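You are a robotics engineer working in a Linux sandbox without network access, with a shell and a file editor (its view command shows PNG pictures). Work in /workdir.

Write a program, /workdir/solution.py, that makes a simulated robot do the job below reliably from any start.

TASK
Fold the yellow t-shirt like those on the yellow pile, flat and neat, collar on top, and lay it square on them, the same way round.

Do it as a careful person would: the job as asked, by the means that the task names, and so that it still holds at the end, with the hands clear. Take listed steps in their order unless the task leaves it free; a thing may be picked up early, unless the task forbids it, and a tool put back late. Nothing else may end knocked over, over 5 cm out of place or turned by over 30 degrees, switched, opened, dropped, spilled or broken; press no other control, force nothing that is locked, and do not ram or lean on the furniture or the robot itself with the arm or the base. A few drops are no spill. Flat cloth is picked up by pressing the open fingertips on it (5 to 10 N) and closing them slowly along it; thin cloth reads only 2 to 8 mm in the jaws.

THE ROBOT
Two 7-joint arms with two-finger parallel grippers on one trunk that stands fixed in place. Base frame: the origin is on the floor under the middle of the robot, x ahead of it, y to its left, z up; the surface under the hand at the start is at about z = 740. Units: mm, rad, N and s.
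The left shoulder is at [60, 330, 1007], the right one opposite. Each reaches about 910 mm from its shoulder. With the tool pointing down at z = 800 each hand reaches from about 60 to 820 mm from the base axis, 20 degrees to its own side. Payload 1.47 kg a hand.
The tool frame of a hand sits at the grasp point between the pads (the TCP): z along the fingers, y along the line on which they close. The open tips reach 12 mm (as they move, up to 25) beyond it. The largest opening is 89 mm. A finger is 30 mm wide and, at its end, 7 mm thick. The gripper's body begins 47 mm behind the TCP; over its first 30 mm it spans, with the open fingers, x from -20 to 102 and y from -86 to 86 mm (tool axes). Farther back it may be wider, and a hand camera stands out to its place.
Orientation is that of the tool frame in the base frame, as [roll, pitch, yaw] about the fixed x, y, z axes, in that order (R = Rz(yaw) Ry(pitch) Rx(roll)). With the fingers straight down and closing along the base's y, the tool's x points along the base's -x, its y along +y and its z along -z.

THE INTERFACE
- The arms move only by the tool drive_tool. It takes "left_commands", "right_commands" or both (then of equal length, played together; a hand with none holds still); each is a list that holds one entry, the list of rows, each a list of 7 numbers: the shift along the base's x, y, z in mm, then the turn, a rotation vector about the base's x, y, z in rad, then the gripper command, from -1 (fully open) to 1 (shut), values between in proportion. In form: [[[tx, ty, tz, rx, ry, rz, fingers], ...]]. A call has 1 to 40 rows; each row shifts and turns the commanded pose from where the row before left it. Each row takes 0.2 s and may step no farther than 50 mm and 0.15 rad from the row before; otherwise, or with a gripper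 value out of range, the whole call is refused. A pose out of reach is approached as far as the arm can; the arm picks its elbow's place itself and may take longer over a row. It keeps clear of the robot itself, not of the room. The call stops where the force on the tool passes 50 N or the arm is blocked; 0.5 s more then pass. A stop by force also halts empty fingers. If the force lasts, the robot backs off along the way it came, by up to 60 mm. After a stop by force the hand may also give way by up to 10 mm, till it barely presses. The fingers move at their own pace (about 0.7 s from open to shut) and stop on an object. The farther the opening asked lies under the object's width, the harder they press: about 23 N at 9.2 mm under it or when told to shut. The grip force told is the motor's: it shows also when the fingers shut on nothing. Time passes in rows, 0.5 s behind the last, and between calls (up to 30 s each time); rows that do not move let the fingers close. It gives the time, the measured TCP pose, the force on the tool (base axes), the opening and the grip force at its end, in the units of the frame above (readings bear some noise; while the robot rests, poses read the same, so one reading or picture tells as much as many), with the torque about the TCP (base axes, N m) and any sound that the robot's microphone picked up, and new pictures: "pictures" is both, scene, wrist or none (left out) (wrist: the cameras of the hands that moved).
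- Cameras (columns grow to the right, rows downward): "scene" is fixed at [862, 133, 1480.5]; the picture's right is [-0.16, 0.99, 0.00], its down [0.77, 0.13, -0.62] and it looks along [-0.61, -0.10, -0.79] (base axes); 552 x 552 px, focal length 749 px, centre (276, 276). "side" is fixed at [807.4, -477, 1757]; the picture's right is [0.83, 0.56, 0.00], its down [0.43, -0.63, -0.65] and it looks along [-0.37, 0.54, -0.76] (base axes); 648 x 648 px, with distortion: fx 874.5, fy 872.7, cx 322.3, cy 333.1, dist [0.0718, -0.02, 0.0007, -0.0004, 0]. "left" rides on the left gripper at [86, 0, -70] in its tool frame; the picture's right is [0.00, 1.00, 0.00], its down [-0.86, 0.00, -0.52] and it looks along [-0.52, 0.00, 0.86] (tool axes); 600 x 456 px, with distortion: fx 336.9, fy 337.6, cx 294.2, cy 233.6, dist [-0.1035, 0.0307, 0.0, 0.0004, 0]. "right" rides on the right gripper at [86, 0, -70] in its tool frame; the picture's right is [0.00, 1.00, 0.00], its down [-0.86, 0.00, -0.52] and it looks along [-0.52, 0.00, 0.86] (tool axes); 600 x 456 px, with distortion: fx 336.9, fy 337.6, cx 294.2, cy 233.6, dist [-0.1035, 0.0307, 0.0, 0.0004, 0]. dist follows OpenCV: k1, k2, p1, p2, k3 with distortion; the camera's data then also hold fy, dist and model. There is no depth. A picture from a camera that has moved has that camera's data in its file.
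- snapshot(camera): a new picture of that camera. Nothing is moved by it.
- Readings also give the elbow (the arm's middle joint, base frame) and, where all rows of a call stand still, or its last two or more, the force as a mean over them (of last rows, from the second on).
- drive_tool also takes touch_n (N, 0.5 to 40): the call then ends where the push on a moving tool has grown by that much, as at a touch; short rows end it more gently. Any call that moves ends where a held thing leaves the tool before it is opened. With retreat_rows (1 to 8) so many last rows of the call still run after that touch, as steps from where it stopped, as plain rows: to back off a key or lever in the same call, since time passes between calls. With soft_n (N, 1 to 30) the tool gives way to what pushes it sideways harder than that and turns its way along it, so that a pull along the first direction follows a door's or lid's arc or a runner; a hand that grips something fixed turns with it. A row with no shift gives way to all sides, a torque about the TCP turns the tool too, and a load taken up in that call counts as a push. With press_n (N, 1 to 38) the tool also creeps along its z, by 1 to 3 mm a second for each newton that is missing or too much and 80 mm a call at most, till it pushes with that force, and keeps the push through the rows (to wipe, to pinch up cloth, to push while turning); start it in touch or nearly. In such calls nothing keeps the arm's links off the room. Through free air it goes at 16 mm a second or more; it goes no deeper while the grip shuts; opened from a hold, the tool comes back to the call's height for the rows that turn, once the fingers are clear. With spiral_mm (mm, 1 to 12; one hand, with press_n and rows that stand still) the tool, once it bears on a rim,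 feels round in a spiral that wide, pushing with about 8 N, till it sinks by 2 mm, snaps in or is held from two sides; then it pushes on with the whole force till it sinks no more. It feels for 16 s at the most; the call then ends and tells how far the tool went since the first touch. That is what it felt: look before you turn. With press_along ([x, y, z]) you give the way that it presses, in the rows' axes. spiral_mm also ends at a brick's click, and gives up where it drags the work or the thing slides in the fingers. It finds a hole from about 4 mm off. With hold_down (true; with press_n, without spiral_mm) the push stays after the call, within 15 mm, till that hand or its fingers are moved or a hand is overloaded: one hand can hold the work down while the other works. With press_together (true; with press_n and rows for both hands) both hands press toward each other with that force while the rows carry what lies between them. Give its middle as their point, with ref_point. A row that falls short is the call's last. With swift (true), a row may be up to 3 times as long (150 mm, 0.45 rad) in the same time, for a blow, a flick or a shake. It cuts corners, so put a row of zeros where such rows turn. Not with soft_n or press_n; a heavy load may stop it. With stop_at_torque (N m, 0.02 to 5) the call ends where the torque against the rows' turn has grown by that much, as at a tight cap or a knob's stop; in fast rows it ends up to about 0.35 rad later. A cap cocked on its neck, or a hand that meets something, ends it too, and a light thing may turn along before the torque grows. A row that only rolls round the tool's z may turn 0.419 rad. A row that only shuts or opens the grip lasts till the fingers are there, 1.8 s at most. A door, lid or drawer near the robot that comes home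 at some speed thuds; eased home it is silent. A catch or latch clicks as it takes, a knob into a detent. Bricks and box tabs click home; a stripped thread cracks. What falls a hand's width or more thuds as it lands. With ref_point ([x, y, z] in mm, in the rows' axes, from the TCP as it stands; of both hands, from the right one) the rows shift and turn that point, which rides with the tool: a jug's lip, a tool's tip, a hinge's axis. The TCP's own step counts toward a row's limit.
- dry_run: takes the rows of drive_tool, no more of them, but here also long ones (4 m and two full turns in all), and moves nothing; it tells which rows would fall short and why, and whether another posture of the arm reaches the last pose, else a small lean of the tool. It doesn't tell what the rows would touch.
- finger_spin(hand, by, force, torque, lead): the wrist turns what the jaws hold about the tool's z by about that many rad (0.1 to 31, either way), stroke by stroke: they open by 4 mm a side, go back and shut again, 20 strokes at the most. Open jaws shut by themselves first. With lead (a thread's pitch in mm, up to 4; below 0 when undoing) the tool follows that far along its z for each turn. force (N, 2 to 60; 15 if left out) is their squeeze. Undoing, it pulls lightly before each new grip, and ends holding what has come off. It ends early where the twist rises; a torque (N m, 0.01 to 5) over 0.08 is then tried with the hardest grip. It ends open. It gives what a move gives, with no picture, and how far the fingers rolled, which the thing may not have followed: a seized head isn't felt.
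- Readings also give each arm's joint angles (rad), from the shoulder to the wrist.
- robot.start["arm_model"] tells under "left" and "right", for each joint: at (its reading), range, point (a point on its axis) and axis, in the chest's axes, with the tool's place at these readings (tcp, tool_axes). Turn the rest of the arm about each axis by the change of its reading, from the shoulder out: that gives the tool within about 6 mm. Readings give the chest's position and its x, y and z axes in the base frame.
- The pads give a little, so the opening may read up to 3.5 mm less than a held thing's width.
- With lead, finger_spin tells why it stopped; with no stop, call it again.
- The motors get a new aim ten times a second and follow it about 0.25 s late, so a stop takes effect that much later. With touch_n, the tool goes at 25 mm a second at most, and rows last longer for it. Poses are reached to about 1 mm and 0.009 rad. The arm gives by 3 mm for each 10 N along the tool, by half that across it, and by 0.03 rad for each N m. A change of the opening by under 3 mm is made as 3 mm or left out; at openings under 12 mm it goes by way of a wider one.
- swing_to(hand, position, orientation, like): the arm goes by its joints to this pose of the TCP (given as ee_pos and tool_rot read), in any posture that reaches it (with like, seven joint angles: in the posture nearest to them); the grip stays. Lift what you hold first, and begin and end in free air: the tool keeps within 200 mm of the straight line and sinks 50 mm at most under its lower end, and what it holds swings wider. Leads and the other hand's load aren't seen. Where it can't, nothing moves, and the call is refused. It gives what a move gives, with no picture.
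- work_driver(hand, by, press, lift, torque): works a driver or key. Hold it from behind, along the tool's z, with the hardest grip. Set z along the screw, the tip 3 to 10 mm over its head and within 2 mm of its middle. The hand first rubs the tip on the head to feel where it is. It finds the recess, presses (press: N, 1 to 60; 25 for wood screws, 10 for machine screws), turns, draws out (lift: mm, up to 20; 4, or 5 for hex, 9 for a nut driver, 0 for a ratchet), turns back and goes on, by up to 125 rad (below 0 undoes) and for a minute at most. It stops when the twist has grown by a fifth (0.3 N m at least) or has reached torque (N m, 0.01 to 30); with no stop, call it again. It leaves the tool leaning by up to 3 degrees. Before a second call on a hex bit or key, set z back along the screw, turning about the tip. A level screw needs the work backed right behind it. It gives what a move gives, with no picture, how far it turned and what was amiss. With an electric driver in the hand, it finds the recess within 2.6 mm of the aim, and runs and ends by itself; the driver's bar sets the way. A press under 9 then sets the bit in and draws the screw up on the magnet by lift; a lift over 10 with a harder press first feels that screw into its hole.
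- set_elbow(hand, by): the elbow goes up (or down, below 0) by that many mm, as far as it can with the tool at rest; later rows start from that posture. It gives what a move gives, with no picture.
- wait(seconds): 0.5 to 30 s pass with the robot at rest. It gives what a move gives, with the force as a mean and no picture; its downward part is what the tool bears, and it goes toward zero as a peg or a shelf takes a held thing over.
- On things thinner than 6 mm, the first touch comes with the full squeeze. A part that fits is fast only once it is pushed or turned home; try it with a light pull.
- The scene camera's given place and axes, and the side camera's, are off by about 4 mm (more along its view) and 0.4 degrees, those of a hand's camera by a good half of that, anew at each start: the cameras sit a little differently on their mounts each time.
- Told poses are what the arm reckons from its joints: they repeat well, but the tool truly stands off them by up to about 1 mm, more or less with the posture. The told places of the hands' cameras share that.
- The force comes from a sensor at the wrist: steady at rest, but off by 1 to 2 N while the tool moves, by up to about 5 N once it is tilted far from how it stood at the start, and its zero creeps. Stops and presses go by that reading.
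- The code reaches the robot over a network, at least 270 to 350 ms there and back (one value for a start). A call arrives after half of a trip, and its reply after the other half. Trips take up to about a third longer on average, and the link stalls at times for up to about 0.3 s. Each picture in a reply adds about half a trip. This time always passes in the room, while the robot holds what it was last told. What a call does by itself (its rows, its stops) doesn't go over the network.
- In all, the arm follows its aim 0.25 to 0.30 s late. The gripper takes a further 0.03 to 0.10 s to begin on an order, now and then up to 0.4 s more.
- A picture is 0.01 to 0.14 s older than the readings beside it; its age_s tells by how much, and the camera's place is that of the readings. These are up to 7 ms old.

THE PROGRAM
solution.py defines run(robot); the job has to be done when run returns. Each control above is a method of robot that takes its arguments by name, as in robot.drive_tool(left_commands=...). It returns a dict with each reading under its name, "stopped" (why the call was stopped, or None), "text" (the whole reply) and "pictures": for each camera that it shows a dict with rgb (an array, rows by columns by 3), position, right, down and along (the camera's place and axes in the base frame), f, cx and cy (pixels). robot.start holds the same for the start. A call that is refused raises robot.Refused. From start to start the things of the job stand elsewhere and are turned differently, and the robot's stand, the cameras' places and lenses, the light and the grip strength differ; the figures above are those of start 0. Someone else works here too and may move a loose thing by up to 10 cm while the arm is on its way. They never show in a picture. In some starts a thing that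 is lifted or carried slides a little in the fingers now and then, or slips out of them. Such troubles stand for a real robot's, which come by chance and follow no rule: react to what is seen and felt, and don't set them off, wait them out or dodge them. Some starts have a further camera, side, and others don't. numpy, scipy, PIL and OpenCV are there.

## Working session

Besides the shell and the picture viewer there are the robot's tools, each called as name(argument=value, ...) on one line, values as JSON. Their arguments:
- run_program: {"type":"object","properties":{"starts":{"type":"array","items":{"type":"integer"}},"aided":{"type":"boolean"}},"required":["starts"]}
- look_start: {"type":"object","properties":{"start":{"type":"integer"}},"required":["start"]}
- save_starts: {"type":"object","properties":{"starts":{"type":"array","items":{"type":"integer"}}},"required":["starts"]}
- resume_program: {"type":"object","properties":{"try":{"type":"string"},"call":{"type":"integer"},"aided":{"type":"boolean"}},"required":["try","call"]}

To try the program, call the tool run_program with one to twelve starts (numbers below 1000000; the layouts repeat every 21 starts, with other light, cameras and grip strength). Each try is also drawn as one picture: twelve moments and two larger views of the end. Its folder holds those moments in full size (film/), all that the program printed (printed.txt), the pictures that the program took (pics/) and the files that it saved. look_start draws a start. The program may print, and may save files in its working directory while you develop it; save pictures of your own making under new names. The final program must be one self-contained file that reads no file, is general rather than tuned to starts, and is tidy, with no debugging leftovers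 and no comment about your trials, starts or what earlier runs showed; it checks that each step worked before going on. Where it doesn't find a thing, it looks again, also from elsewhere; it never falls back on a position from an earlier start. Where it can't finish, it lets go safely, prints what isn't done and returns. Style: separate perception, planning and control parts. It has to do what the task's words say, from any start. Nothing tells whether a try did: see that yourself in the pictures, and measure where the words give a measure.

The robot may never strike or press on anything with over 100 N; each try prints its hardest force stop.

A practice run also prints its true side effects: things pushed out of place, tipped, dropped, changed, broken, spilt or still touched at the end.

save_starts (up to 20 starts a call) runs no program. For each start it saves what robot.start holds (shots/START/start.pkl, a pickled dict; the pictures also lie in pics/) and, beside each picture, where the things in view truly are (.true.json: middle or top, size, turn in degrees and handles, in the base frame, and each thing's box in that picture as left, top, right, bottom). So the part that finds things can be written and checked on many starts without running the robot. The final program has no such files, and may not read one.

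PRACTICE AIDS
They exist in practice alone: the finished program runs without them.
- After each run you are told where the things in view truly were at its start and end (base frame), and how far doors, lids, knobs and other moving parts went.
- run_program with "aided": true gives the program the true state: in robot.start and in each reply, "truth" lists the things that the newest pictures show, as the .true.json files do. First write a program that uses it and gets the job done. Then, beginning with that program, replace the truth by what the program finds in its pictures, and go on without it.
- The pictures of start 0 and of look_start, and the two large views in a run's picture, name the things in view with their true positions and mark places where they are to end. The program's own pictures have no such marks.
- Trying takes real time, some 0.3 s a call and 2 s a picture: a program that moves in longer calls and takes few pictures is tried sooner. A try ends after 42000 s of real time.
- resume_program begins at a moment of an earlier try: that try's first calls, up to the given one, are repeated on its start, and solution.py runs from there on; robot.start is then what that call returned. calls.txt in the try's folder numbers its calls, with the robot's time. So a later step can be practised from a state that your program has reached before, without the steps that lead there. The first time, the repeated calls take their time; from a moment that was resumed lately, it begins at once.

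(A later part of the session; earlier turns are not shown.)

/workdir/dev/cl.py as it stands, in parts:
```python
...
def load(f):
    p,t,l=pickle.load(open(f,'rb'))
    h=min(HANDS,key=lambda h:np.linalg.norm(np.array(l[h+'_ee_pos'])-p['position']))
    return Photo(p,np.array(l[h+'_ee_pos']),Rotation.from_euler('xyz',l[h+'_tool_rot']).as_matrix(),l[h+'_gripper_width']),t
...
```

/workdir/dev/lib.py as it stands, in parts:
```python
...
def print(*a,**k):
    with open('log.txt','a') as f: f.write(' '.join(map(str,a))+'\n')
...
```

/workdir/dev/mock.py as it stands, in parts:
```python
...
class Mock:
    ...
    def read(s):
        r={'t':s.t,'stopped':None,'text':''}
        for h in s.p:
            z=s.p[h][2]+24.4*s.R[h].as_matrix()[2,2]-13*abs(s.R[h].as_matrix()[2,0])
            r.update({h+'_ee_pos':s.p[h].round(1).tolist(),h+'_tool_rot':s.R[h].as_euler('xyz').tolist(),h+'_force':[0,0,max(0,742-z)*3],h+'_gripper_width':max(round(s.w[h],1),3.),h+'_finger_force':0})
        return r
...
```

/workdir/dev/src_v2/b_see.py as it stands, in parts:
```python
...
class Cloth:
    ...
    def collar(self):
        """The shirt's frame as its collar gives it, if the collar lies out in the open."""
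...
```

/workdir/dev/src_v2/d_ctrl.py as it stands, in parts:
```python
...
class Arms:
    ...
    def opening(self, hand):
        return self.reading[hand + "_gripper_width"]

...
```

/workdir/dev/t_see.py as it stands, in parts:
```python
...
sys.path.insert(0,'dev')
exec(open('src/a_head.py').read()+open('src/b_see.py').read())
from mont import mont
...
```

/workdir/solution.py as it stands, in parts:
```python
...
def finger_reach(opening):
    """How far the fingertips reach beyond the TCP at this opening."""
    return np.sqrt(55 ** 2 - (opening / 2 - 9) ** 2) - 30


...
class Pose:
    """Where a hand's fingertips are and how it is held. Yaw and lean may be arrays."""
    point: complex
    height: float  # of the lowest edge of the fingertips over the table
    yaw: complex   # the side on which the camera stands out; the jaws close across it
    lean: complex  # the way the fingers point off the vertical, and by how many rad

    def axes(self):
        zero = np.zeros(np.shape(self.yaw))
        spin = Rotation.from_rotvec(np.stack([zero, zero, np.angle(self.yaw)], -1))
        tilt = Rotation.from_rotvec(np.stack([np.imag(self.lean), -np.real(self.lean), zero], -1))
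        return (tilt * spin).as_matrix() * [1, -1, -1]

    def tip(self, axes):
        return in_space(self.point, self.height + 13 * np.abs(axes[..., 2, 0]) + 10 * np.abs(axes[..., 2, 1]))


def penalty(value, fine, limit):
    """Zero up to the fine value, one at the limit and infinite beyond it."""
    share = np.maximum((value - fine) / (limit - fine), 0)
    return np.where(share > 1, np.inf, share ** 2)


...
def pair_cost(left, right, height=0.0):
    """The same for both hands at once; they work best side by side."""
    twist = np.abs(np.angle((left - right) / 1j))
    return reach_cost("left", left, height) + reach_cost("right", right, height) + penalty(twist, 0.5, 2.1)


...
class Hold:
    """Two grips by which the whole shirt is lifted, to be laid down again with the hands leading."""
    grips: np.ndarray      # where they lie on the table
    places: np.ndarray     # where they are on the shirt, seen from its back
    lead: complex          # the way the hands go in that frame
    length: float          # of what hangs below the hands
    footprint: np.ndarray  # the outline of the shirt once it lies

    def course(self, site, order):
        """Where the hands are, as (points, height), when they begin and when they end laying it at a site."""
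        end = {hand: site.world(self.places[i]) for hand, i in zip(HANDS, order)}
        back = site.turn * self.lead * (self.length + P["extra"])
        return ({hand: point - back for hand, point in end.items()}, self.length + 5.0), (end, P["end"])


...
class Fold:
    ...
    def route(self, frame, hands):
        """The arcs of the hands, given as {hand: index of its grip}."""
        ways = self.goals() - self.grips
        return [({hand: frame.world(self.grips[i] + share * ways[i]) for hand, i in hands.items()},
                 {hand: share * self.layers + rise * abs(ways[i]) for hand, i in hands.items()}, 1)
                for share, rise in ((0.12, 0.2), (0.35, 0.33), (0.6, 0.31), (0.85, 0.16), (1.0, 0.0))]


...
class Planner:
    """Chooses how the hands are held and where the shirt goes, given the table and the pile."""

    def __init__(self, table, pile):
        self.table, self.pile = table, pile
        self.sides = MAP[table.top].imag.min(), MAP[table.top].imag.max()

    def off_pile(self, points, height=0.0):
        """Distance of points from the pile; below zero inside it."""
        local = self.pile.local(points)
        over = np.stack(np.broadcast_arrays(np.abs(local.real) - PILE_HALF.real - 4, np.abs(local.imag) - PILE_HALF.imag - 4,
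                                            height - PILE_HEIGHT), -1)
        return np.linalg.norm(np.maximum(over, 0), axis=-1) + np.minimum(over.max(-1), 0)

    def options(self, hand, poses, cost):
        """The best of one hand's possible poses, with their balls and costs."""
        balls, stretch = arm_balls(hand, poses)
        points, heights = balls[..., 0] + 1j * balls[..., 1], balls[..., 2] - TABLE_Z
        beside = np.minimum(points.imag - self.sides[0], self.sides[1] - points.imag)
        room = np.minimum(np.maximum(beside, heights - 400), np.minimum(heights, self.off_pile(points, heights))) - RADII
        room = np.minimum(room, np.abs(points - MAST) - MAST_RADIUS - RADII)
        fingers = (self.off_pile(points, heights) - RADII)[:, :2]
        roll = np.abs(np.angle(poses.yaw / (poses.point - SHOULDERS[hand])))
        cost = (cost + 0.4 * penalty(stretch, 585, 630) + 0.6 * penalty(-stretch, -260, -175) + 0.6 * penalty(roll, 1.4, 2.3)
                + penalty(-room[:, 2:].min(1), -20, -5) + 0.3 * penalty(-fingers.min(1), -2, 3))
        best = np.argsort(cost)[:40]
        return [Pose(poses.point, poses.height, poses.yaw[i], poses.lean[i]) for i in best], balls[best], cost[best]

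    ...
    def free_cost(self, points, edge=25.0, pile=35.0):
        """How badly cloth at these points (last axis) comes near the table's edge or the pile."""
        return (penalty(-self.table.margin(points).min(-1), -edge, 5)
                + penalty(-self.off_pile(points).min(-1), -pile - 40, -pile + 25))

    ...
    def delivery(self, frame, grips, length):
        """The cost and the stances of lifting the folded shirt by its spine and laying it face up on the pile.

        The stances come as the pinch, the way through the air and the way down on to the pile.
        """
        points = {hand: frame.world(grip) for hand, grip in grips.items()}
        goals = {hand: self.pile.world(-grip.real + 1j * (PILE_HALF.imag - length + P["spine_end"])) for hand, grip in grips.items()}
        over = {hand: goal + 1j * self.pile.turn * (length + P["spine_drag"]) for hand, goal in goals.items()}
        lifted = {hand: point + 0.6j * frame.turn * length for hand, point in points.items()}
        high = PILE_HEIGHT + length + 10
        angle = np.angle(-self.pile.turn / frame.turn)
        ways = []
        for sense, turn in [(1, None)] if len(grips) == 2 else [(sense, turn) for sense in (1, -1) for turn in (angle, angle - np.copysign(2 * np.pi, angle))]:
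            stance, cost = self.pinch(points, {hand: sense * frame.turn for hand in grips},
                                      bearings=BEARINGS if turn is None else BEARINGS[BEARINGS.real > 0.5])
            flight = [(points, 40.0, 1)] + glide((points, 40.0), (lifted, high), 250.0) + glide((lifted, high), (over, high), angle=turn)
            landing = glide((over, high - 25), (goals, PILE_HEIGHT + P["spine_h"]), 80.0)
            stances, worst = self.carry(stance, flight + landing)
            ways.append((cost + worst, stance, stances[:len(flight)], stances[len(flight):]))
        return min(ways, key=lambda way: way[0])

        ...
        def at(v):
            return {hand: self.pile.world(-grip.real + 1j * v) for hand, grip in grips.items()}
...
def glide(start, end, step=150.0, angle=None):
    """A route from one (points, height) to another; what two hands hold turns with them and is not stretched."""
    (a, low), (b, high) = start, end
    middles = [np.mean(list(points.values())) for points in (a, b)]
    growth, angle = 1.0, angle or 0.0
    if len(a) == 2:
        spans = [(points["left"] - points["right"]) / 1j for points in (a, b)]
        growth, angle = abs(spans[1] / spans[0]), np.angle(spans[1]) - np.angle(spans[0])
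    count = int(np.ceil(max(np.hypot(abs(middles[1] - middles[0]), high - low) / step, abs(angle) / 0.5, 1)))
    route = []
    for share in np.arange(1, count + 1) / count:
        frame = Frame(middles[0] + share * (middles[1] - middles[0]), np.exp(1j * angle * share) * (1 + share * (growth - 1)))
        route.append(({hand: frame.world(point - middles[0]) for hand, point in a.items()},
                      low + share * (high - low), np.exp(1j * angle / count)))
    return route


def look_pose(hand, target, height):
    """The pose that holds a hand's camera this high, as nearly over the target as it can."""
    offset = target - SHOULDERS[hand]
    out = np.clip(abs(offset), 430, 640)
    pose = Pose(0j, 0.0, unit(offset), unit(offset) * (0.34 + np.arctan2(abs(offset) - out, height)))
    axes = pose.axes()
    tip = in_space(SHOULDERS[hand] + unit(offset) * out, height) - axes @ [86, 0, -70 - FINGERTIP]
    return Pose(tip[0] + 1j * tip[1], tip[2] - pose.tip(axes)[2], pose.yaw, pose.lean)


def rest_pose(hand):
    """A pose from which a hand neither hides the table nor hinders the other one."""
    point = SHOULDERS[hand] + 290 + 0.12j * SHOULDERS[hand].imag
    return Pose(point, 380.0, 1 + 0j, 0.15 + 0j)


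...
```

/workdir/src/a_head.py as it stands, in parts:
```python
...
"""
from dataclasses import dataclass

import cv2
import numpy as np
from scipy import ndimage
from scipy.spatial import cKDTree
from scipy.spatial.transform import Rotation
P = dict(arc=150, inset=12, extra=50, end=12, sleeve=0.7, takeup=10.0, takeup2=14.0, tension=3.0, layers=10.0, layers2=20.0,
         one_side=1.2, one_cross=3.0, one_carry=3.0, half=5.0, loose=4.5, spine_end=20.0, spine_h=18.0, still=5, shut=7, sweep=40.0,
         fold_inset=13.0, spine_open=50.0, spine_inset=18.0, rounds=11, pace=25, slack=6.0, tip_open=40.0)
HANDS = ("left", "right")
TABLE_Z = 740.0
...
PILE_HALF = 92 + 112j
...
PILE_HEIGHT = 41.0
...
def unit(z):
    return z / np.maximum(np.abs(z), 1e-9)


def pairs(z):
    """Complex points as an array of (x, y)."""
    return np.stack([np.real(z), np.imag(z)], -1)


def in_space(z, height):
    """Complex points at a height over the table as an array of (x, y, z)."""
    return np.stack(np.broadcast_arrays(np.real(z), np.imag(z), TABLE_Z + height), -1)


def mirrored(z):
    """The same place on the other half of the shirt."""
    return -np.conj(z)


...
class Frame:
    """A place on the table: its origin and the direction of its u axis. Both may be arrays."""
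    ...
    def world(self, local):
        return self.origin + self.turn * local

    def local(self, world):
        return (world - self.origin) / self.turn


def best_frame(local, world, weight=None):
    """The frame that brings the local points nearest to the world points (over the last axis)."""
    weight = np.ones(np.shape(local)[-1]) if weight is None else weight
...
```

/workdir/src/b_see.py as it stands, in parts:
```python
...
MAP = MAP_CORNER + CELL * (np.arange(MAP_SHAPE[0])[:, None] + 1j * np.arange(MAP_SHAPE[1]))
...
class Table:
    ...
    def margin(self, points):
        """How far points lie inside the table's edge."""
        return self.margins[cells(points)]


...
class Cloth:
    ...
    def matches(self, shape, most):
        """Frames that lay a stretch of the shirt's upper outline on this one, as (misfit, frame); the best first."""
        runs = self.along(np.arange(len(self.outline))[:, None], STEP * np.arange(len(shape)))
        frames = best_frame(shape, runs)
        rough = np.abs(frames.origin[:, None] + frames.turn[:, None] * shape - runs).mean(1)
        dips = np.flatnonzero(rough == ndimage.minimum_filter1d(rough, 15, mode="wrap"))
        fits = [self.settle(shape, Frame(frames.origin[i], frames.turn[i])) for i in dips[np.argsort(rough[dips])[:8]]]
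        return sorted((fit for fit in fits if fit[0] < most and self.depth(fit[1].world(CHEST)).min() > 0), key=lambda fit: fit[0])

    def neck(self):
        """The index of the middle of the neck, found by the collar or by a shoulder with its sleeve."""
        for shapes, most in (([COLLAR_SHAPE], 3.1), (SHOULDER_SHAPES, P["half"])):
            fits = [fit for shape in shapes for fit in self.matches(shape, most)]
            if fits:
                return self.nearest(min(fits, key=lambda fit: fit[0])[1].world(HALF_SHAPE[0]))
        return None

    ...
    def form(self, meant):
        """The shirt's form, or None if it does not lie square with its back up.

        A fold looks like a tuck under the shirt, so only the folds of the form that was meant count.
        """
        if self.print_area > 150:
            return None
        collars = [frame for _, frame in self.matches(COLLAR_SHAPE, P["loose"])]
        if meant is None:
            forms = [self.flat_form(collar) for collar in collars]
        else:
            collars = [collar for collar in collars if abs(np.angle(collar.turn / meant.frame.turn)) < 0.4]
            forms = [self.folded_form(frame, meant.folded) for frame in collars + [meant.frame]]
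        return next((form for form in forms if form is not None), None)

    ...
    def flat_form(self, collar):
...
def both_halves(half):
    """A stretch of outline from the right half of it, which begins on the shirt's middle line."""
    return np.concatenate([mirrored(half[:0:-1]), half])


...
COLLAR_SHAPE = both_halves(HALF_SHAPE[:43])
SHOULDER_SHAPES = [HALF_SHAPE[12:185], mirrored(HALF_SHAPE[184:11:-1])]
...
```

View /workdir/view/a.png

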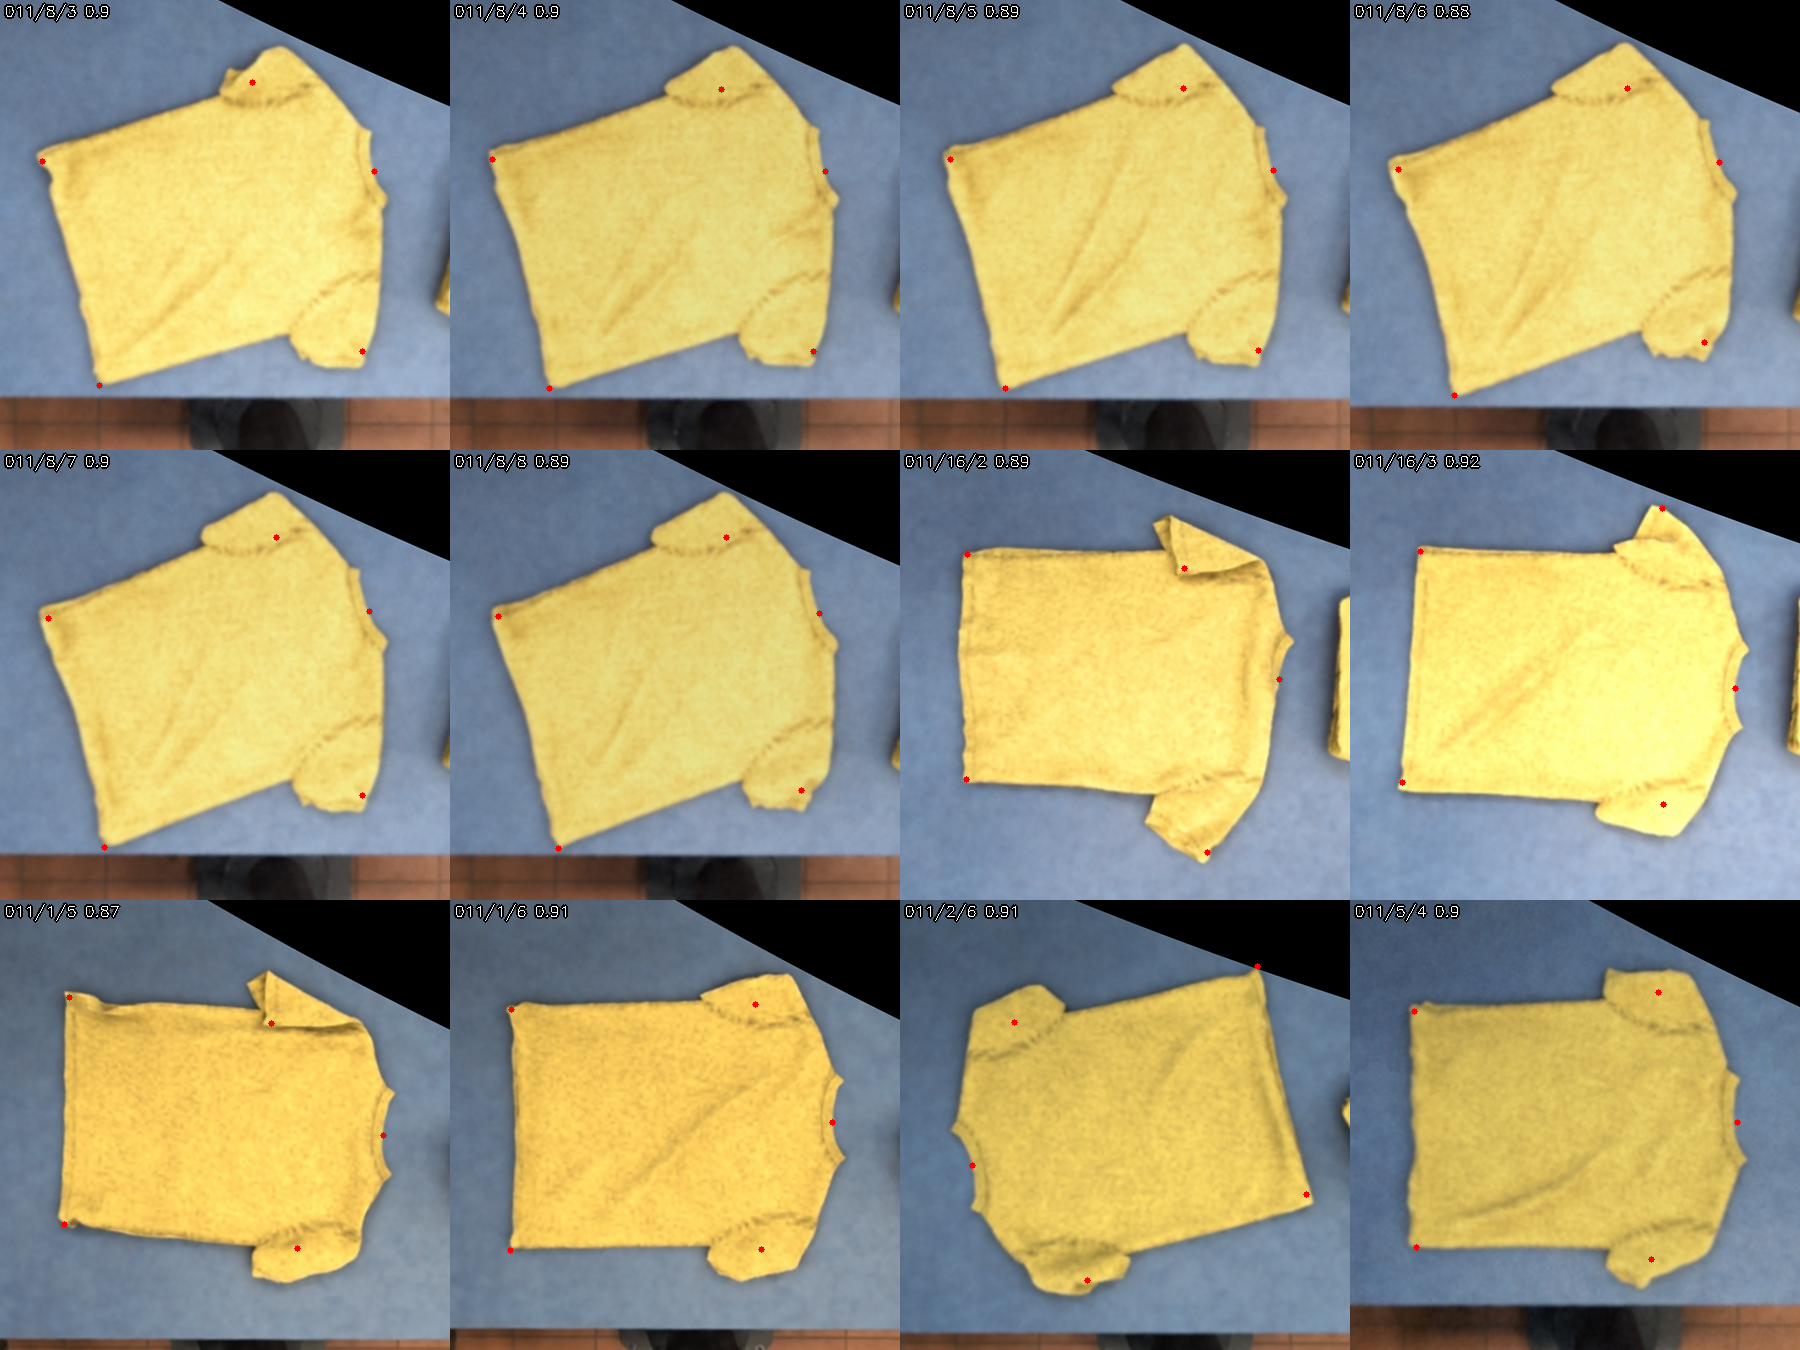

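```bash
cd /workdir; python - <<'E'
s=open('src/b_see.py').read()
s=s.replace('''(SHOULDER_SHAPES, P["half"])''','''(SHOULDER_SHAPES, 3.7)''')
s=s.replace('''        collars = [frame for _, frame in self.matches(COLLAR_SHAPE, P["loose"])]
        if meant is None:
            forms = [self.flat_form(collar) for collar in collars]
        else:
            collars = [collar for collar in collars if abs(np.angle(collar.turn / meant.frame.turn)) < 0.4]
''','''        if meant is None:
            forms = [self.flat_form(collar) for _, collar in self.matches(COLLAR_SHAPE, 2.8)]
        else:
            collars = [collar for _, collar in self.matches(COLLAR_SHAPE, 4.0) if abs(np.angle(collar.turn / meant.frame.turn)) < 0.4]
''')
open('src/b_see.py','w').write(s)
h=open('src/a_head.py').read()
h=h.replace("half=5.0, loose=4.5, ","").replace("from dataclasses import dataclass\n","from dataclasses import dataclass\nfrom itertools import combinations, product\n")
h=h.replace('''def pairs(z):''','''def normed(vectors):
    return vectors / np.maximum(np.linalg.norm(vectors, axis=-1, keepdims=True), 1e-9)


def dot(a, b):
    return np.sum(a * b, -1, keepdims=True)


def pairs(z):''')
h=h.replace('''        return (world - self.origin) / self.turn
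''','''        return (world - self.origin) / self.turn

    def __getitem__(self, index):
        return Frame(self.origin[index], self.turn[index])
''')
open('src/a_head.py','w').write(h)
s=open('src/b_see.py').read()
s=s.replace("Frame(frames.origin[i], frames.turn[i])","frames[i]").replace("frames.origin[:, None] + frames.turn[:, None] * shape","frames[:, None].world(shape)")
open('src/b_see.py','w').write(s)
E
cat > src/c_plan.py <<'E'

# ======================================================================================
# Planning
# ======================================================================================

SHOULDERS = {"left": 60 + 330j, "right": 60 - 330j}
SHOULDER_HEIGHT = 1007.0 - TABLE_Z
UPPER_ARM, FOREARM, ELBOW_CRANK, WRIST_OFFSET, HAND_LENGTH = 297.7, 351.2, 0.223, 76.0, 271.4
MAST, MAST_RADIUS = -20 + 0j, 100.0
FINGERTIP = 24.4  # how far nearly shut fingers reach beyond the TCP
# The hand as balls: x, y, z from the fingertips in tool axes, and radius.
HAND_BALLS = np.array([(0, 18, -19, 16), (0, -18, -19, 16), (0, 0, -55, 30), (0, 55, -95, 32), (0, -55, -95, 32),
                       (84, 0, -100, 32), (0, 0, -130, 48), (0, 0, -200, 45), (0, 0, -280, 55)], float)
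RADII = np.concatenate([HAND_BALLS[:, 3], np.full(4, 55.0)])
WALL_RADII = np.concatenate([HAND_BALLS[:, 3] + 20, np.full(4, 130.0)])  # the arm picks its elbow's place itself
ORDERS = ((0, 1), (1, 0))  # which of two grips the left and the right hand take
UNFOLDABLE = 9.0           # the cost of a site from which the shirt has to be moved again
BEARINGS = np.exp(2j * np.pi * np.arange(24) / 24)


def finger_reach(opening):
    """How far the fingertips reach beyond the TCP at this opening."""
    return np.sqrt(55 ** 2 - (opening / 2 - 9) ** 2) - 30


@dataclass
class Pose:
    """Where a hand's fingertips are and how it is held. Yaw and lean may be arrays."""
    point: complex
    height: float  # of the lowest edge of the fingertips over the table
    yaw: complex   # the side on which the camera stands out; the jaws close across it
    lean: complex  # the way the fingers point off the vertical, and by how many rad

    def axes(self):
        zero = np.zeros(np.shape(self.yaw))
        spin = Rotation.from_rotvec(np.stack([zero, zero, np.angle(self.yaw)], -1))
        tilt = Rotation.from_rotvec(np.stack([np.imag(self.lean), -np.real(self.lean), zero], -1))
        return tilt.as_matrix() @ spin.as_matrix() * [1, -1, -1]

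    def tip(self, axes):
        return in_space(self.point, self.height + 13 * np.abs(axes[..., 2, 0]) + 10 * np.abs(axes[..., 2, 1]))


def penalty(value, fine, limit):
    """Zero up to the fine value, one at the limit and infinite beyond it."""
    share = np.maximum((value - fine) / (limit - fine), 0)
    return np.where(share > 1, np.inf, share ** 2)


def cheapest(ways):
    """Out of ways that begin with their cost."""
    return min(ways, key=lambda way: way[0])


def posture(hand, poses):
    """Balls that fill the arm with its elbow up in each of these poses, and the cost of its joints' strain."""
    axes = poses.axes()
    tip, along = poses.tip(axes), axes[..., 2]
    shoulder = in_space(SHOULDERS[hand], SHOULDER_HEIGHT)
    flange = tip - HAND_LENGTH * along - shoulder
    forearm = normed(flange)
    for _ in range(2):
        aside = normed(forearm - dot(forearm, along) * along)
        wrist = flange - WRIST_OFFSET * aside
        out = normed(wrist)
        stretch = dot(wrist, out)
        up = normed([0, 0, 1] - out[:, 2:] * out)
        ahead = np.clip((stretch ** 2 + UPPER_ARM ** 2 - FOREARM ** 2) / (2 * stretch), -UPPER_ARM, UPPER_ARM)
        elbow = ahead * out + np.sqrt(UPPER_ARM ** 2 - ahead ** 2) * up
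        hinge, line = np.cross(up, out), normed(wrist - elbow)
        forearm = np.cos(ELBOW_CRANK) * line + np.sin(ELBOW_CRANK) * np.cross(hinge, line)
    twist, bend, roll = np.arccos(np.clip([dot(np.cross(aside, along), hinge), dot(forearm, along), dot(aside, axes[..., 0])], -1, 1))
    strain = (0.4 * penalty(stretch, 585, 630) + 0.8 * penalty(-stretch, -290, -185) + 0.4 * penalty(twist, 1.0, 2.1)
              + 0.4 * penalty(-bend, -0.45, -0.1) + 0.6 * penalty(roll, 1.4, 2.5))
    palm = tip[:, None] + np.swapaxes(axes @ HAND_BALLS[:, :3].T, 1, 2)
    arm = shoulder + wrist[:, None] + np.linspace(0, 1, 4)[:, None] * (elbow - wrist)[:, None]
    return np.concatenate([palm, arm], 1), strain[:, 0]


@dataclass
class Hold:
    """Two grips by which the whole shirt is lifted, to be laid down again with the hands leading."""
    grips: np.ndarray      # where they lie on the table
    places: np.ndarray     # where they are on the shirt, seen from its back
    lead: complex          # the way the hands go in that frame
    length: float          # of what hangs below the hands
    footprint: np.ndarray  # points that the shirt covers once it lies
    next_grips: np.ndarray = None  # where it may have to be taken next; None if its parts are not known

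    def course(self, site, order):
        """Where the hands are, as (points, height), when they begin and when they end laying it at a site."""
        end = {hand: site.world(self.places[i]) for hand, i in zip(HANDS, order)}
        back = site.turn * self.lead * (self.length + P["extra"])
        return ({hand: point - back for hand, point in end.items()}, self.length + 5.0), (end, P["end"])


@dataclass
class Fold:
    """Grips that are turned over a line, all in the shirt's frame."""
    grips: np.ndarray
    line: complex    # a point of the line
    across: complex  # the way over it
    layers: float    # how thick the cloth lies under the grips when they are over, in mm
    takeup: float    # by how much the grips stop short of their mirror images

    def goals(self):
        goals = self.grips + self.across * (2 * np.real((self.line - self.grips) / self.across) - self.takeup)
        return goals + P["tension"] * unit(goals - goals[::-1])

    def route(self, frame, hands):
        """The arcs of the hands, given as {hand: index of its grip}."""
        ways = self.goals() - self.grips
        return [({hand: frame.world(self.grips[i] + share * ways[i]) for hand, i in hands.items()},
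                 {hand: share * self.layers + rise * abs(ways[i]) for hand, i in hands.items()}, 1)
                for share, rise in ((0.12, 0.2), (0.35, 0.33), (0.6, 0.31), (0.85, 0.16), (1.0, 0.0))]

    def for_one_hand(self):
        """The same fold as strokes of one hand, and what doing it so costs."""
        if self.across == 1j:
            return [replace(self, grips=self.grips.mean(keepdims=True))], P["one_cross"]
        return [replace(self, grips=np.array([grip])) for grip in self.grips], P["one_side"]


def side_fold(side, corner, sleeve, line=PILE_HALF.real):
    return Fold(np.array([corner, sleeve]), side * line, -side + 0j, P["layers"], P["takeup"])


def cross_fold(corners):
    return Fold(np.array(corners), -2j * PILE_HALF.imag, 1j, P["layers2"], P["takeup2"])


FOOTPRINT = both_halves(np.array([0, 54, 140 - 45j, 185 - 75j, 215 - 120j, 205 - 195j, 158 - 260j, 156 - 340j, 153 - 418j,
                                  80 - 420j, -421j, 80 - 300j, -210j, 80 - 130j]))
USUAL_HEM, USUAL_SHOULDERS, USUAL_SPINE = (np.array([grip, mirrored(grip)]) for grip in (135 - 406j, 130 - 55j, 70 - 200j))


def usual_folds():
    return [side_fold(side, side * 140 - 400j, side * 195 - 115j) for side in (1, -1)] + [cross_fold([72 - 408j, -72 - 408j])]


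class Planner:
    """Chooses how the hands are held and where the shirt goes, given the table and the pile."""

    def __init__(self, table, pile):
        self.table, self.pile = table, pile
        top = MAP[table.top]
        self.front = top.real.min()
        self.walls = min(top.imag.min(), -520), max(top.imag.max(), 500)  # the room may end where the table does

    # ---- quick guesses, for many places at once

    def off_pile(self, points, height=0.0):
        """Distance of points from the pile; below zero inside it."""
        local = self.pile.local(points)
        over = np.abs(local.real) - PILE_HALF.real - 4, np.abs(local.imag) - PILE_HALF.imag - 4, height - PILE_HEIGHT
        return np.sqrt(sum(np.maximum(part, 0) ** 2 for part in over)) + np.minimum(np.maximum(np.maximum(*over[:2]), over[2]), 0)

    def off_walls(self, points):
        return np.minimum(np.imag(points) - self.walls[0], self.walls[1] - np.imag(points))

    def reach_cost(self, hand, point, height=0.0):
        """How hard it is for a hand to work at these points."""
        distance = np.abs(point - SHOULDERS[hand])
        return (penalty(distance, 690, 860 + 0.15 * min(height, 400)) + penalty(-distance, -390, -280)
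                + penalty(-np.real(point), -300, -225) + penalty(-self.off_walls(point), -170, -100))

    def pair_cost(self, left, right, height=0.0):
        """The same for both hands at once; they work best side by side."""
        twist = np.abs(np.angle((left - right) / 1j))
        return self.reach_cost("left", left, height) + self.reach_cost("right", right, height) + penalty(twist, 0.5, 2.1)

    def stroke_cost(self, sites, *places):
        """The same for taking one or two grips through these places on the shirt, with the hands that suit best."""
        points = [[sites.world(grip) for grip in grips] for grips in places]
        if len(places[0]) == 1:
            return np.min([np.max([self.reach_cost(hand, at[0]) for at in points], 0) for hand in HANDS], 0)
        return np.min([np.max([self.pair_cost(at[i], at[j]) for at in points], 0) for i, j in ORDERS], 0)

    def folding_cost(self, sites):
        """How hard it is to fold a shirt at these sites and to take it from there."""
        cost = np.minimum(self.pair_cost(*(sites.world(grip) for grip in USUAL_SPINE)),
                          P["one_carry"] + self.stroke_cost(sites, USUAL_SPINE.mean(keepdims=True)))
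        for fold in usual_folds():
            parts, extra = fold.for_one_hand()
            cost += np.minimum(self.stroke_cost(sites, fold.grips, fold.goals()),
                               extra + sum(self.stroke_cost(sites, part.grips, part.goals()) for part in parts))
        return cost

    def free_cost(self, points):
        """How badly cloth at these points (last axis) comes near the table's edge or the pile."""
        return 1.5 * penalty(-self.table.margin(points).min(-1), -50, 5) + 1.5 * penalty(-self.off_pile(points).min(-1), -70, -8)

    def free_spot(self, hand):
        """A place with room for the shirt that both hands reach, and this one with ease."""
        spots = MAP[::10, ::10].ravel()
        room = np.minimum(self.table.margin(spots), self.off_pile(spots))
        shared = sum(np.minimum(self.reach_cost(either, spots), 2) for either in HANDS)
        return spots[np.argmin(self.reach_cost(hand, spots) + shared + 3 * penalty(-room, -240, 0))]

    # ---- how to hold the hands

    def options(self, hand, poses, cost):
        """The best of one hand's possible poses, with their balls and costs."""
        balls, strain = posture(hand, poses)
        points, heights = balls[..., 0] + 1j * balls[..., 1], balls[..., 2] - TABLE_Z
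        by_pile = self.off_pile(points, heights) - RADII
        room = np.min([by_pile, heights - RADII, np.abs(points - MAST) - MAST_RADIUS - RADII, self.off_walls(points) - WALL_RADII], 0)
        cost = cost + strain + penalty(-room[:, 2:].min(1), -20, -5) + 0.3 * penalty(-by_pile[:, :2].min(1), -2, 3)
        best = np.argsort(cost)[:30]
        return [Pose(poses.point, poses.height, poses.yaw[i], poses.lean[i]) for i in best], balls[best], cost[best]

    @staticmethod
    def stance(choices):
        """The cost and the best pose for each hand out of its options, with the arms clear of each other."""
        if len(choices) == 1:
            (hand, (poses, _, cost)), = choices.items()
            return cost[0], {hand: poses[0]}
        (lefts, a, cost_a), (rights, b, cost_b) = choices["left"], choices["right"]
        gaps = cdist(a.reshape(-1, 3), b.reshape(-1, 3)).reshape(*a.shape[:2], *b.shape[:2]) - RADII[:, None, None] - RADII
        cost = cost_a[:, None] + cost_b + penalty(-gaps.min((1, 3)), -50, -15)
        i, j = np.unravel_index(np.argmin(cost), cost.shape)
        return cost[i, j], {"left": lefts[i], "right": rights[j]}

    def pinch(self, points, ridges, height=0.0, askew=1.3):
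        """The cost and the stance of pinching up pleats, with the cameras on the sides that the ridges point to."""
        turns, tilts = (a.ravel() for a in np.meshgrid(BEARINGS[np.abs(np.angle(BEARINGS)) < askew + 0.1],
                                                       [-0.2, 0.0, 0.2, 0.35, 0.5, 0.65, 0.8]))
        cost = (turns.imag / 0.7) ** 2 + ((tilts - 0.3) / 0.9) ** 2
        return self.stance({hand: self.options(hand, Pose(point, height, ridges[hand] * turns, ridges[hand] * turns * tilts),
                                               cost + 0.5 * penalty(-self.table.margin(point), -35, -14))
                            for hand, point in points.items()})

    def carry(self, stance, route, most=np.inf):
        """The cost and the stances of a route of (points, height, turn of the held cloth); gives up over the most cost."""
        leans = np.append(0, np.outer([0.15, 0.3, 0.5, 0.7, 0.9, 1.1, 1.3], BEARINGS))
        twists, shifts = (a.ravel() for a in np.meshgrid(np.exp(0.3j * np.arange(-3, 4)), np.arange(-1, len(leans))))
        square = {hand: pose.yaw for hand, pose in stance.items()}
        stances, worst = [], 0.0
        for points, heights, turn in route:
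            choices = {}
            for hand, point in points.items():
                height = heights[hand] if isinstance(heights, dict) else heights
                square[hand] *= turn
                yaw, kept = square[hand] * twists, stance[hand].lean * turn
                lean = np.where(shifts < 0, kept, leans[shifts])
                cost = (0.8 * np.angle(twists) ** 2 + 0.3 * np.abs(yaw - stance[hand].yaw * turn) ** 2 + 0.6 * np.abs(lean - kept) ** 2
                        + np.abs(lean) ** 2 * 8 / (20 + height) + 2 * np.minimum(np.real(lean / yaw), 0) ** 2)
                near = cost < 2.5
                choices[hand] = self.options(hand, Pose(point, height, yaw[near], lean[near]), cost[near])
            cost, stance = self.stance(choices)
            if cost >= most:
                return np.inf, []
            stances.append(stance)
            worst = max(worst, cost)
        return worst, stances

    def handle(self, points, ridge, route, **pinching):
        """The cost and the stances of pinching at these points and carrying the cloth along a route."""
        starts = [self.pinch(points, {hand: sense * ridge for hand, sense in zip(points, senses)}, **pinching)
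                  for senses in product((1, -1), repeat=len(points))]
        best = np.inf, []
        for cost, stance in sorted(starts, key=lambda way: way[0]):
            if cost + 0.2 < best[0]:
                worst, stances = self.carry(stance, route, (best[0] - cost) / 0.7)
                best = cheapest([best, (cost + 0.7 * worst, [stance] + stances)])
        return best

    # ---- spreading

    def sites(self, hold, order):
        """A few of the best sites for laying the held shirt, turned differently, as (cost, site)."""
        x, y, turn = (a.ravel() for a in np.meshgrid(np.arange(self.front + 10, 930, 15), np.arange(-600, 720, 15),
                                                     np.exp(1j * np.radians(np.arange(0, 360, 7.5)))))
        sites = Frame(x + 1j * y, turn)
        start, end = hold.course(sites, order)
        cost = self.pair_cost(*start[0].values(), start[1]) + self.pair_cost(*end[0].values())
        sites, cost = sites[np.isfinite(cost)], cost[np.isfinite(cost)]
        cost += self.free_cost(sites[:, None].world(hold.footprint))
        sites, cost = sites[np.isfinite(cost)], cost[np.isfinite(cost)]
        middle = sites.world(hold.footprint.mean())
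        if hold.next_grips is None:
            cost += 2 * sum(np.minimum(self.reach_cost(hand, middle), 3) + penalty(np.abs(middle - SHOULDERS[hand]), 500, 1500)
                            for hand in HANDS)
        else:
            cost += np.minimum(self.folding_cost(sites), UNFOLDABLE) + np.minimum(self.stroke_cost(sites, hold.next_grips), 4)
        found = []
        while len(found) < 3 and np.isfinite(cost).any():
            found.append((cost.min(), sites[np.argmin(cost)]))
            cost[np.abs(np.angle(sites.turn / found[-1][1].turn)) < 0.2] = np.inf
        return found

    def rise(self, points, span, height):
        """A route that lifts what both hands hold until it hangs free over the table."""
        middle = (points["left"] + points["right"]) / 2
        middle = np.clip(middle.real, max(440, self.front + 100), 560) + 1j * np.clip(middle.imag, -100, 100)
        middle = middle.real + 1j * min(middle.imag, self.walls[1] - 400)
        top = {"left": middle + 0.5j * span, "right": middle - 0.5j * span}
        return [(points, 120.0, 1)] + glide((points, 120.0), (top, height))

    @staticmethod
    def laying(hold, order, site, now):
        """The routes from (points, height) to where laying begins, and from there to its end."""
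        start, end = hold.course(site, order)
        return glide(now, (start[0], max(now[1], start[1]))), glide(start, end)

    def spreading(self, hold):
        """The cost of lifting the shirt by a hold and laying it down, with the site and the stances.

        The stances come as the pinch, the way through the air and the way down on to the table.
        """
        best = np.inf, None, None, None, None
        for order in ORDERS:
            points = dict(zip(HANDS, hold.grips[list(order)]))
            taking = self.pair_cost(*points.values())
            for cost, site in self.sites(hold, order) if np.isfinite(taking) else []:
                if taking + cost + 0.5 < best[0]:
                    rise = self.rise(points, abs(hold.places[0] - hold.places[1]), hold.length + 70)
                    approach, descent = self.laying(hold, order, site, rise[-1][:2])
                    effort, stances = self.handle(points, unit(points["left"] - points["right"]), rise + approach + descent)
                    if stances:
                        best = cheapest([best, (taking + cost + effort, site, stances[0], stances[1:-len(descent)], stances[-len(descent):])])
        return best

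    # ---- folding

    def stroke(self, fold, frame, hands):
        points = {hand: frame.world(fold.grips[i]) for hand, i in hands.items()}
        cost, stances = self.handle(points, 1j * frame.turn * fold.across, fold.route(frame, hands))
        return cost + 0.5 * min(self.stroke_cost(frame, fold.grips, fold.goals()), 3), stances

    def fold(self, fold, frame):
        """The cost of a fold and its strokes, each as stances from the pinch on."""
        cost, stances = cheapest(self.stroke(fold, frame, dict(zip(HANDS, order))) for order in ORDERS)
        parts, extra = fold.for_one_hand()
        strokes = [cheapest(self.stroke(part, frame, {hand: 0}) for hand in HANDS) for part in parts]
        return cheapest([(cost, [stances]), (extra + sum(way[0] for way in strokes), [way[1] for way in strokes])])

    # ---- laying it on the pile

    def landing(self, grips, length):
        """Where the hands are, as (points, height), when the hanging packet meets the pile, and when it lies."""
        over = {hand: self.pile.world(-grip.real + 1j * (length / 2 + 22)) for hand, grip in grips.items()}
        goals = {hand: point - 1j * self.pile.turn * length for hand, point in over.items()}
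        return (over, PILE_HEIGHT + length + 10), (goals, PILE_HEIGHT + P["spine_h"])

    def descent(self, grips, length):
        (over, high), end = self.landing(grips, length)
        return glide((over, high - 25), end, 80.0)

    def delivery(self, frame, grips, length):
        """The cost and the stances of lifting the folded shirt by its spine and laying it face up on the pile.

        The stances come as the pinch, the way through the air and the way down on to the pile.
        """
        points = {hand: frame.world(grip) for hand, grip in grips.items()}
        over, descent = self.landing(grips, length)[0], self.descent(grips, length)
        lifted = {hand: point + 0.6j * frame.turn * length for hand, point in points.items()}, over[1]
        angle = np.angle(-self.pile.turn / frame.turn)
        turns = [None] if len(grips) == 2 else [angle, angle - np.copysign(2 * np.pi, angle)]
        lift = [(points, 40.0, 1)] + glide((points, 40.0), lifted, 250.0)
        cost, stances = cheapest(self.handle(points, frame.turn, lift + glide(lifted, over, angle=turn) + descent, askew=0.55)
                                 for turn in turns)
        return cost + (len(grips) == 1) * P["one_carry"], stances[:1], stances[1:-len(descent)], stances[-len(descent):]


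def glide(start, end, step=150.0, angle=None):
    """A route from one (points, height) to another; what two hands hold turns with them and is not stretched."""
    (a, low), (b, high) = start, end
    middles = [np.mean(list(points.values())) for points in (a, b)]
    growth, angle = 1.0, angle or 0.0
    if len(a) == 2:
        spans = [(points["left"] - points["right"]) / 1j for points in (a, b)]
        growth, angle = abs(spans[1] / spans[0]), np.angle(spans[1]) - np.angle(spans[0])
    count = int(np.ceil(max(np.hypot(abs(middles[1] - middles[0]), high - low) / step, abs(angle) / 0.5, 1)))
    route = []
    for share in np.arange(1, count + 1) / count:
        frame = Frame(middles[0] + share * (middles[1] - middles[0]), np.exp(1j * angle * share) * (1 + share * (growth - 1)))
        route.append(({hand: frame.world(point - middles[0]) for hand, point in a.items()},
                      low + share * (high - low), np.exp(1j * angle / count)))
    return route


def look_pose(hand, target, height):
    """The pose that holds a hand's camera this high, as nearly over the target as it can."""
    offset = target - SHOULDERS[hand]
    out = np.clip(abs(offset), 430, 640)
    pose = Pose(0j, 0.0, unit(offset), unit(offset) * (0.34 + np.arctan2(abs(offset) - out, height)))
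    axes = pose.axes()
    tip = in_space(SHOULDERS[hand] + unit(offset) * out, height) - axes @ [86, 0, -70 - FINGERTIP]
    return Pose(tip[0] + 1j * tip[1], tip[2] - pose.tip(axes)[2], pose.yaw, pose.lean)


def rest_pose(hand):
    """A pose from which a hand neither hides the table nor hinders the other one."""
    return Pose(SHOULDERS[hand] + 300, 380.0, 1 + 0j, 0.1 + 0j)

E
sed -i 's/from dataclasses import dataclass/from dataclasses import dataclass, replace/; s/^from scipy.spatial import cKDTree/from scipy.spatial import cKDTree\nfrom scipy.spatial.distance import cdist/' src/a_head.py
grep -h -B1 "blocked" runs/011_start1[78]/log.txt | cut -c1-200; for f in runs/011_start17/p0[3-6]*.pkl; do python -c "
import pickle,sys
l=pickle.load(open('$f','rb'))[2];print(l['left_ee_pos'],l['left_elbow'],l['left_joint angles'])"; done
```

```text
    > lay Hold [0 1] F[(380,120) 75] {l:P[(441,102) h420 yaw-90 lean0.35@-89] r:P[(439,-302) h419 yaw-73 lean0.20@-90]}
      #20 drive38 t=48.1/481 l:[627.6 257.  970.1]F[-1.  -0.9 -0.5]w3.6 r:[ 531.7 -126.   969.7]F[ 0.1  1.7 -0.6]w6.0 STOP stopped in row 27 (left hand): the arm was blocked; the commanded pose is now
      !! lay Setback('a move was stopped: stopped in row 27 (left hand): the arm was blocked; the commanded pose is now the measured one')
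    !! shake_out Setback('a move was stopped: stopped in row 27 (left hand): the arm was blocked; the commanded pose is now the measured one')
  !! spread Setback('a move was stopped: stopped in row 27 (left hand): the arm was blocked; the commanded pose is now the measured one')
--
> find_pile
  #27 drive14 t=65.2/686 l:[ 395.1  193.7 1072.2]F[0.6 0.1 0.2]w88.8 r:[ 466.7 -436.6 1106.6]F[ 0.9 -0.2 -0.9]w88.4 STOP stopped in row 11 (left hand): the arm was blocked (forearm on something outsid
  #28 swing0 t=72.2/691 l:[ 344.2  369.8 1146. ]F[ 0.  -0.3  0.1]w88.8 STOP stopped (left hand): the arm was blocked (forearm on something outside); the commanded pose is now the measured one 
  #29 swing0 t=73.9/692 r:[ 346.4 -370.1 1146.6]F[ 0.3 -0.2  0.1]w88.4  
  #30 swing0 t=75.9/693 l:[ 346.3  370.2 1144.2]F[ 0.2 -0.1  0.2]w88.8 STOP stopped (left hand): the arm was blocked (forearm on something outside); the commanded pose is now the measured one 
--
    > lay Hold [0 1] F[(440,0) 90] {l:P[(552,281) h420 yaw-90 lean0.30@-90] r:P[(552,-237) h420 yaw90 lean0.30@90]}
      #74 drive36 t=211.4/1641 l:[467.  263.2 811.8]F[ 0.3 -1.8  0.4]w2.4 r:[ 466.3 -265.9  810.4]F[0.4 1.4 0. ]w3.1 STOP stopped in row 36 (left hand): the arm was blocked (forearm on something outsi
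      !! lay Setback('a move was stopped: stopped in row 36 (left hand): the arm was blocked (forearm on something outside); the commanded pose is now the measured one')
    !! shake_out Setback('a move was stopped: stopped in row 36 (left hand): the arm was blocked (forearm on something outside); the commanded pose is now the measured one')
  !! spread Setback('a move was stopped: stopped in row 36 (left hand): the arm was blocked (forearm on something outside); the commanded pose is now the measured one')
--
  #75 drive1 t=212.9/1655 l:[467.3 263.6 811.9]F[ 0.5 -0.4  0.1]w33.7  
  #76 drive7 t=214.3/1667 l:[467.2 251.7 835.1]F[ 0.5 -0.4  0. ]w33.7 STOP stopped in row 3 (left hand): the arm was blocked (forearm on something outside); the commanded pose is now the measured one 
  !! let_go Setback('a move was stopped: stopped in row 3 (left hand): the arm was blocked (forearm on something outside); the commanded pose is now the measured one')
--
    raise Setback(f"a move was stopped: {stopped}")
<run_path>.Setback: a move was stopped: stopped in row 36 (left hand): the arm was blocked (forearm on something outside); the commanded pose is now the measured one
--
    raise Setback(f"a move was stopped: {stopped}")
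<run_path>.Setback: a move was stopped: stopped in row 3 (left hand): the arm was blocked (forearm on something outside); the commanded pose is now the measured one
[346.9, 370.1, 1146.4] [-96.0, 333.1, 1261.0] [-0.007, -0.726, -0.084, 2.175, -0.051, 1.536, -0.073]
[346.2, -103.9, 1215.3] [72.0, 295.0, 1302.0] [0.391, -0.066, 0.562, 1.499, 0.047, 1.36, -0.028]
[285.8, -112.5, 878.0] [102.9, 275.0, 1296.1] [0.36, 0.077, 0.77, 2.353, -0.496, 0.473, 0.916]
[285.8, -112.5, 878.0] [102.9, 275.0, 1296.1] [0.36, 0.077, 0.77, 2.353, -0.496, 0.473, 0.916]
```

```bash
cd /workdir; for k in 17 18; do for f in runs/011_start$k/p*.pkl; do python - "$f" <<'E'
import pickle,sys
l=pickle.load(open(sys.argv[1],'rb'))[2]
if l['left_elbow'][1]>340: print(sys.argv[1][-20:],l['left_ee_pos'],l['left_elbow'],l['left_joint angles'])
E
done; done; sed -n '/#20 drive38/,/#31/p' runs/011_start17/log.txt | cut -c1-250; python - <<'E'
import cv2,numpy as np
a=cv2.imread('/workdir/runs/011_start17/film.png');print(a.shape)
cv2.imwrite('/workdir/view/a.png',a)
E
```

```text
tart17/p07_right.pkl [346.3, 370.4, 1144.3] [-82.9, 431.2, 1248.1] [0.515, -0.792, -0.346, 2.161, -0.318, 1.611, 0.215]
start17/p09_left.pkl [416.0, 128.3, 877.5] [67.9, 366.9, 1302.0] [0.983, -0.241, -0.545, 2.642, 0.258, 0.457, -0.946]
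tart17/p10_right.pkl [416.0, 128.3, 877.5] [67.9, 366.9, 1302.0] [0.983, -0.241, -0.545, 2.642, 0.258, 0.457, -0.946]
start17/p13_left.pkl [416.2, 370.8, 876.4] [27.0, 350.0, 1302.1] [0.113, -0.288, -0.319, 2.628, 0.152, 0.738, -1.403]
tart17/p14_right.pkl [416.2, 370.8, 876.4] [27.0, 350.0, 1302.1] [0.113, -0.288, -0.319, 2.628, 0.152, 0.738, -1.403]
start17/p26_left.pkl [540.1, 280.4, 876.9] [135.9, 342.1, 1295.0] [-0.744, 0.115, 0.948, 2.293, -0.648, 0.689, 1.491]
tart17/p27_right.pkl [540.1, 280.4, 876.9] [135.9, 342.1, 1295.0] [-0.744, 0.115, 0.948, 2.293, -0.648, 0.689, 1.491]
start17/p30_left.pkl [545.7, 283.6, 877.3] [142.2, 350.9, 1292.1] [-0.801, 0.152, 0.998, 2.271, -0.672, 0.709, 1.497]
tart17/p31_right.pkl [545.7, 283.6, 877.3] [142.2, 350.9, 1292.1] [-0.801, 0.152, 0.998, 2.271, -0.672, 0.709, 1.497]
      #20 drive38 t=48.1/481 l:[627.6 257.  970.1]F[-1.  -0.9 -0.5]w3.6 r:[ 531.7 -126.   969.7]F[ 0.1  1.7 -0.6]w6.0 STOP stopped in row 27 (left hand): the arm was blocked; the commanded pose is now the measured one 
      !! lay Setback('a move was stopped: stopped in row 27 (left hand): the arm was blocked; the commanded pose is now the measured one')
    !! shake_out Setback('a move was stopped: stopped in row 27 (left hand): the arm was blocked; the commanded pose is now the measured one')
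  !! spread Setback('a move was stopped: stopped in row 27 (left hand): the arm was blocked; the commanded pose is now the measured one')
> let_go
  #21 drive1 t=49.3/508 r:[ 533.5 -127.4  971. ]F[-0.4  0.2  0.2]w34.0  
  #22 drive1 t=50.4/526 r:[ 531.5 -125.7  970.3]F[0.1 0.3 0.2]w34.0  
  #23 drive10 t=53.3/569 r:[ 345.2 -368.9 1145.2]F[-0.3  0.  -0.3]w34.0  
  #24 drive25 t=59.3/651 l:[ 487.2 -112.1  827. ]F[-0.8  0.2 -0.3]w3.6  
  #25 drive1 t=60.4/665 l:[ 485.5 -111.6  827.4]F[-0.4 -0.7 -0.2]w33.5  
  #26 drive5 t=62.3/682 l:[ 486.2 -111.8  936. ]F[ 0.  -0.3 -0.1]w33.5  
> find_pile
  #27 drive14 t=65.2/686 l:[ 395.1  193.7 1072.2]F[0.6 0.1 0.2]w88.8 r:[ 466.7 -436.6 1106.6]F[ 0.9 -0.2 -0.9]w88.4 STOP stopped in row 11 (left hand): the arm was blocked (forearm on something outside); the commanded pose is now the measured one 
  #28 swing0 t=72.2/691 l:[ 344.2  369.8 1146. ]F[ 0.  -0.3  0.1]w88.8 STOP stopped (left hand): the arm was blocked (forearm on something outside); the commanded pose is now the measured one 
  #29 swing0 t=73.9/692 r:[ 346.4 -370.1 1146.6]F[ 0.3 -0.2  0.1]w88.4  
  #30 swing0 t=75.9/693 l:[ 346.3  370.2 1144.2]F[ 0.2 -0.1  0.2]w88.8 STOP stopped (left hand): the arm was blocked (forearm on something outside); the commanded pose is now the measured one 
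  #31 swing0 t=78.1/695 r:[ 531.5 -472.7 1084.8]F[0.2 0.3 0.2]w88.4  
(1000, 1280, 3)
```

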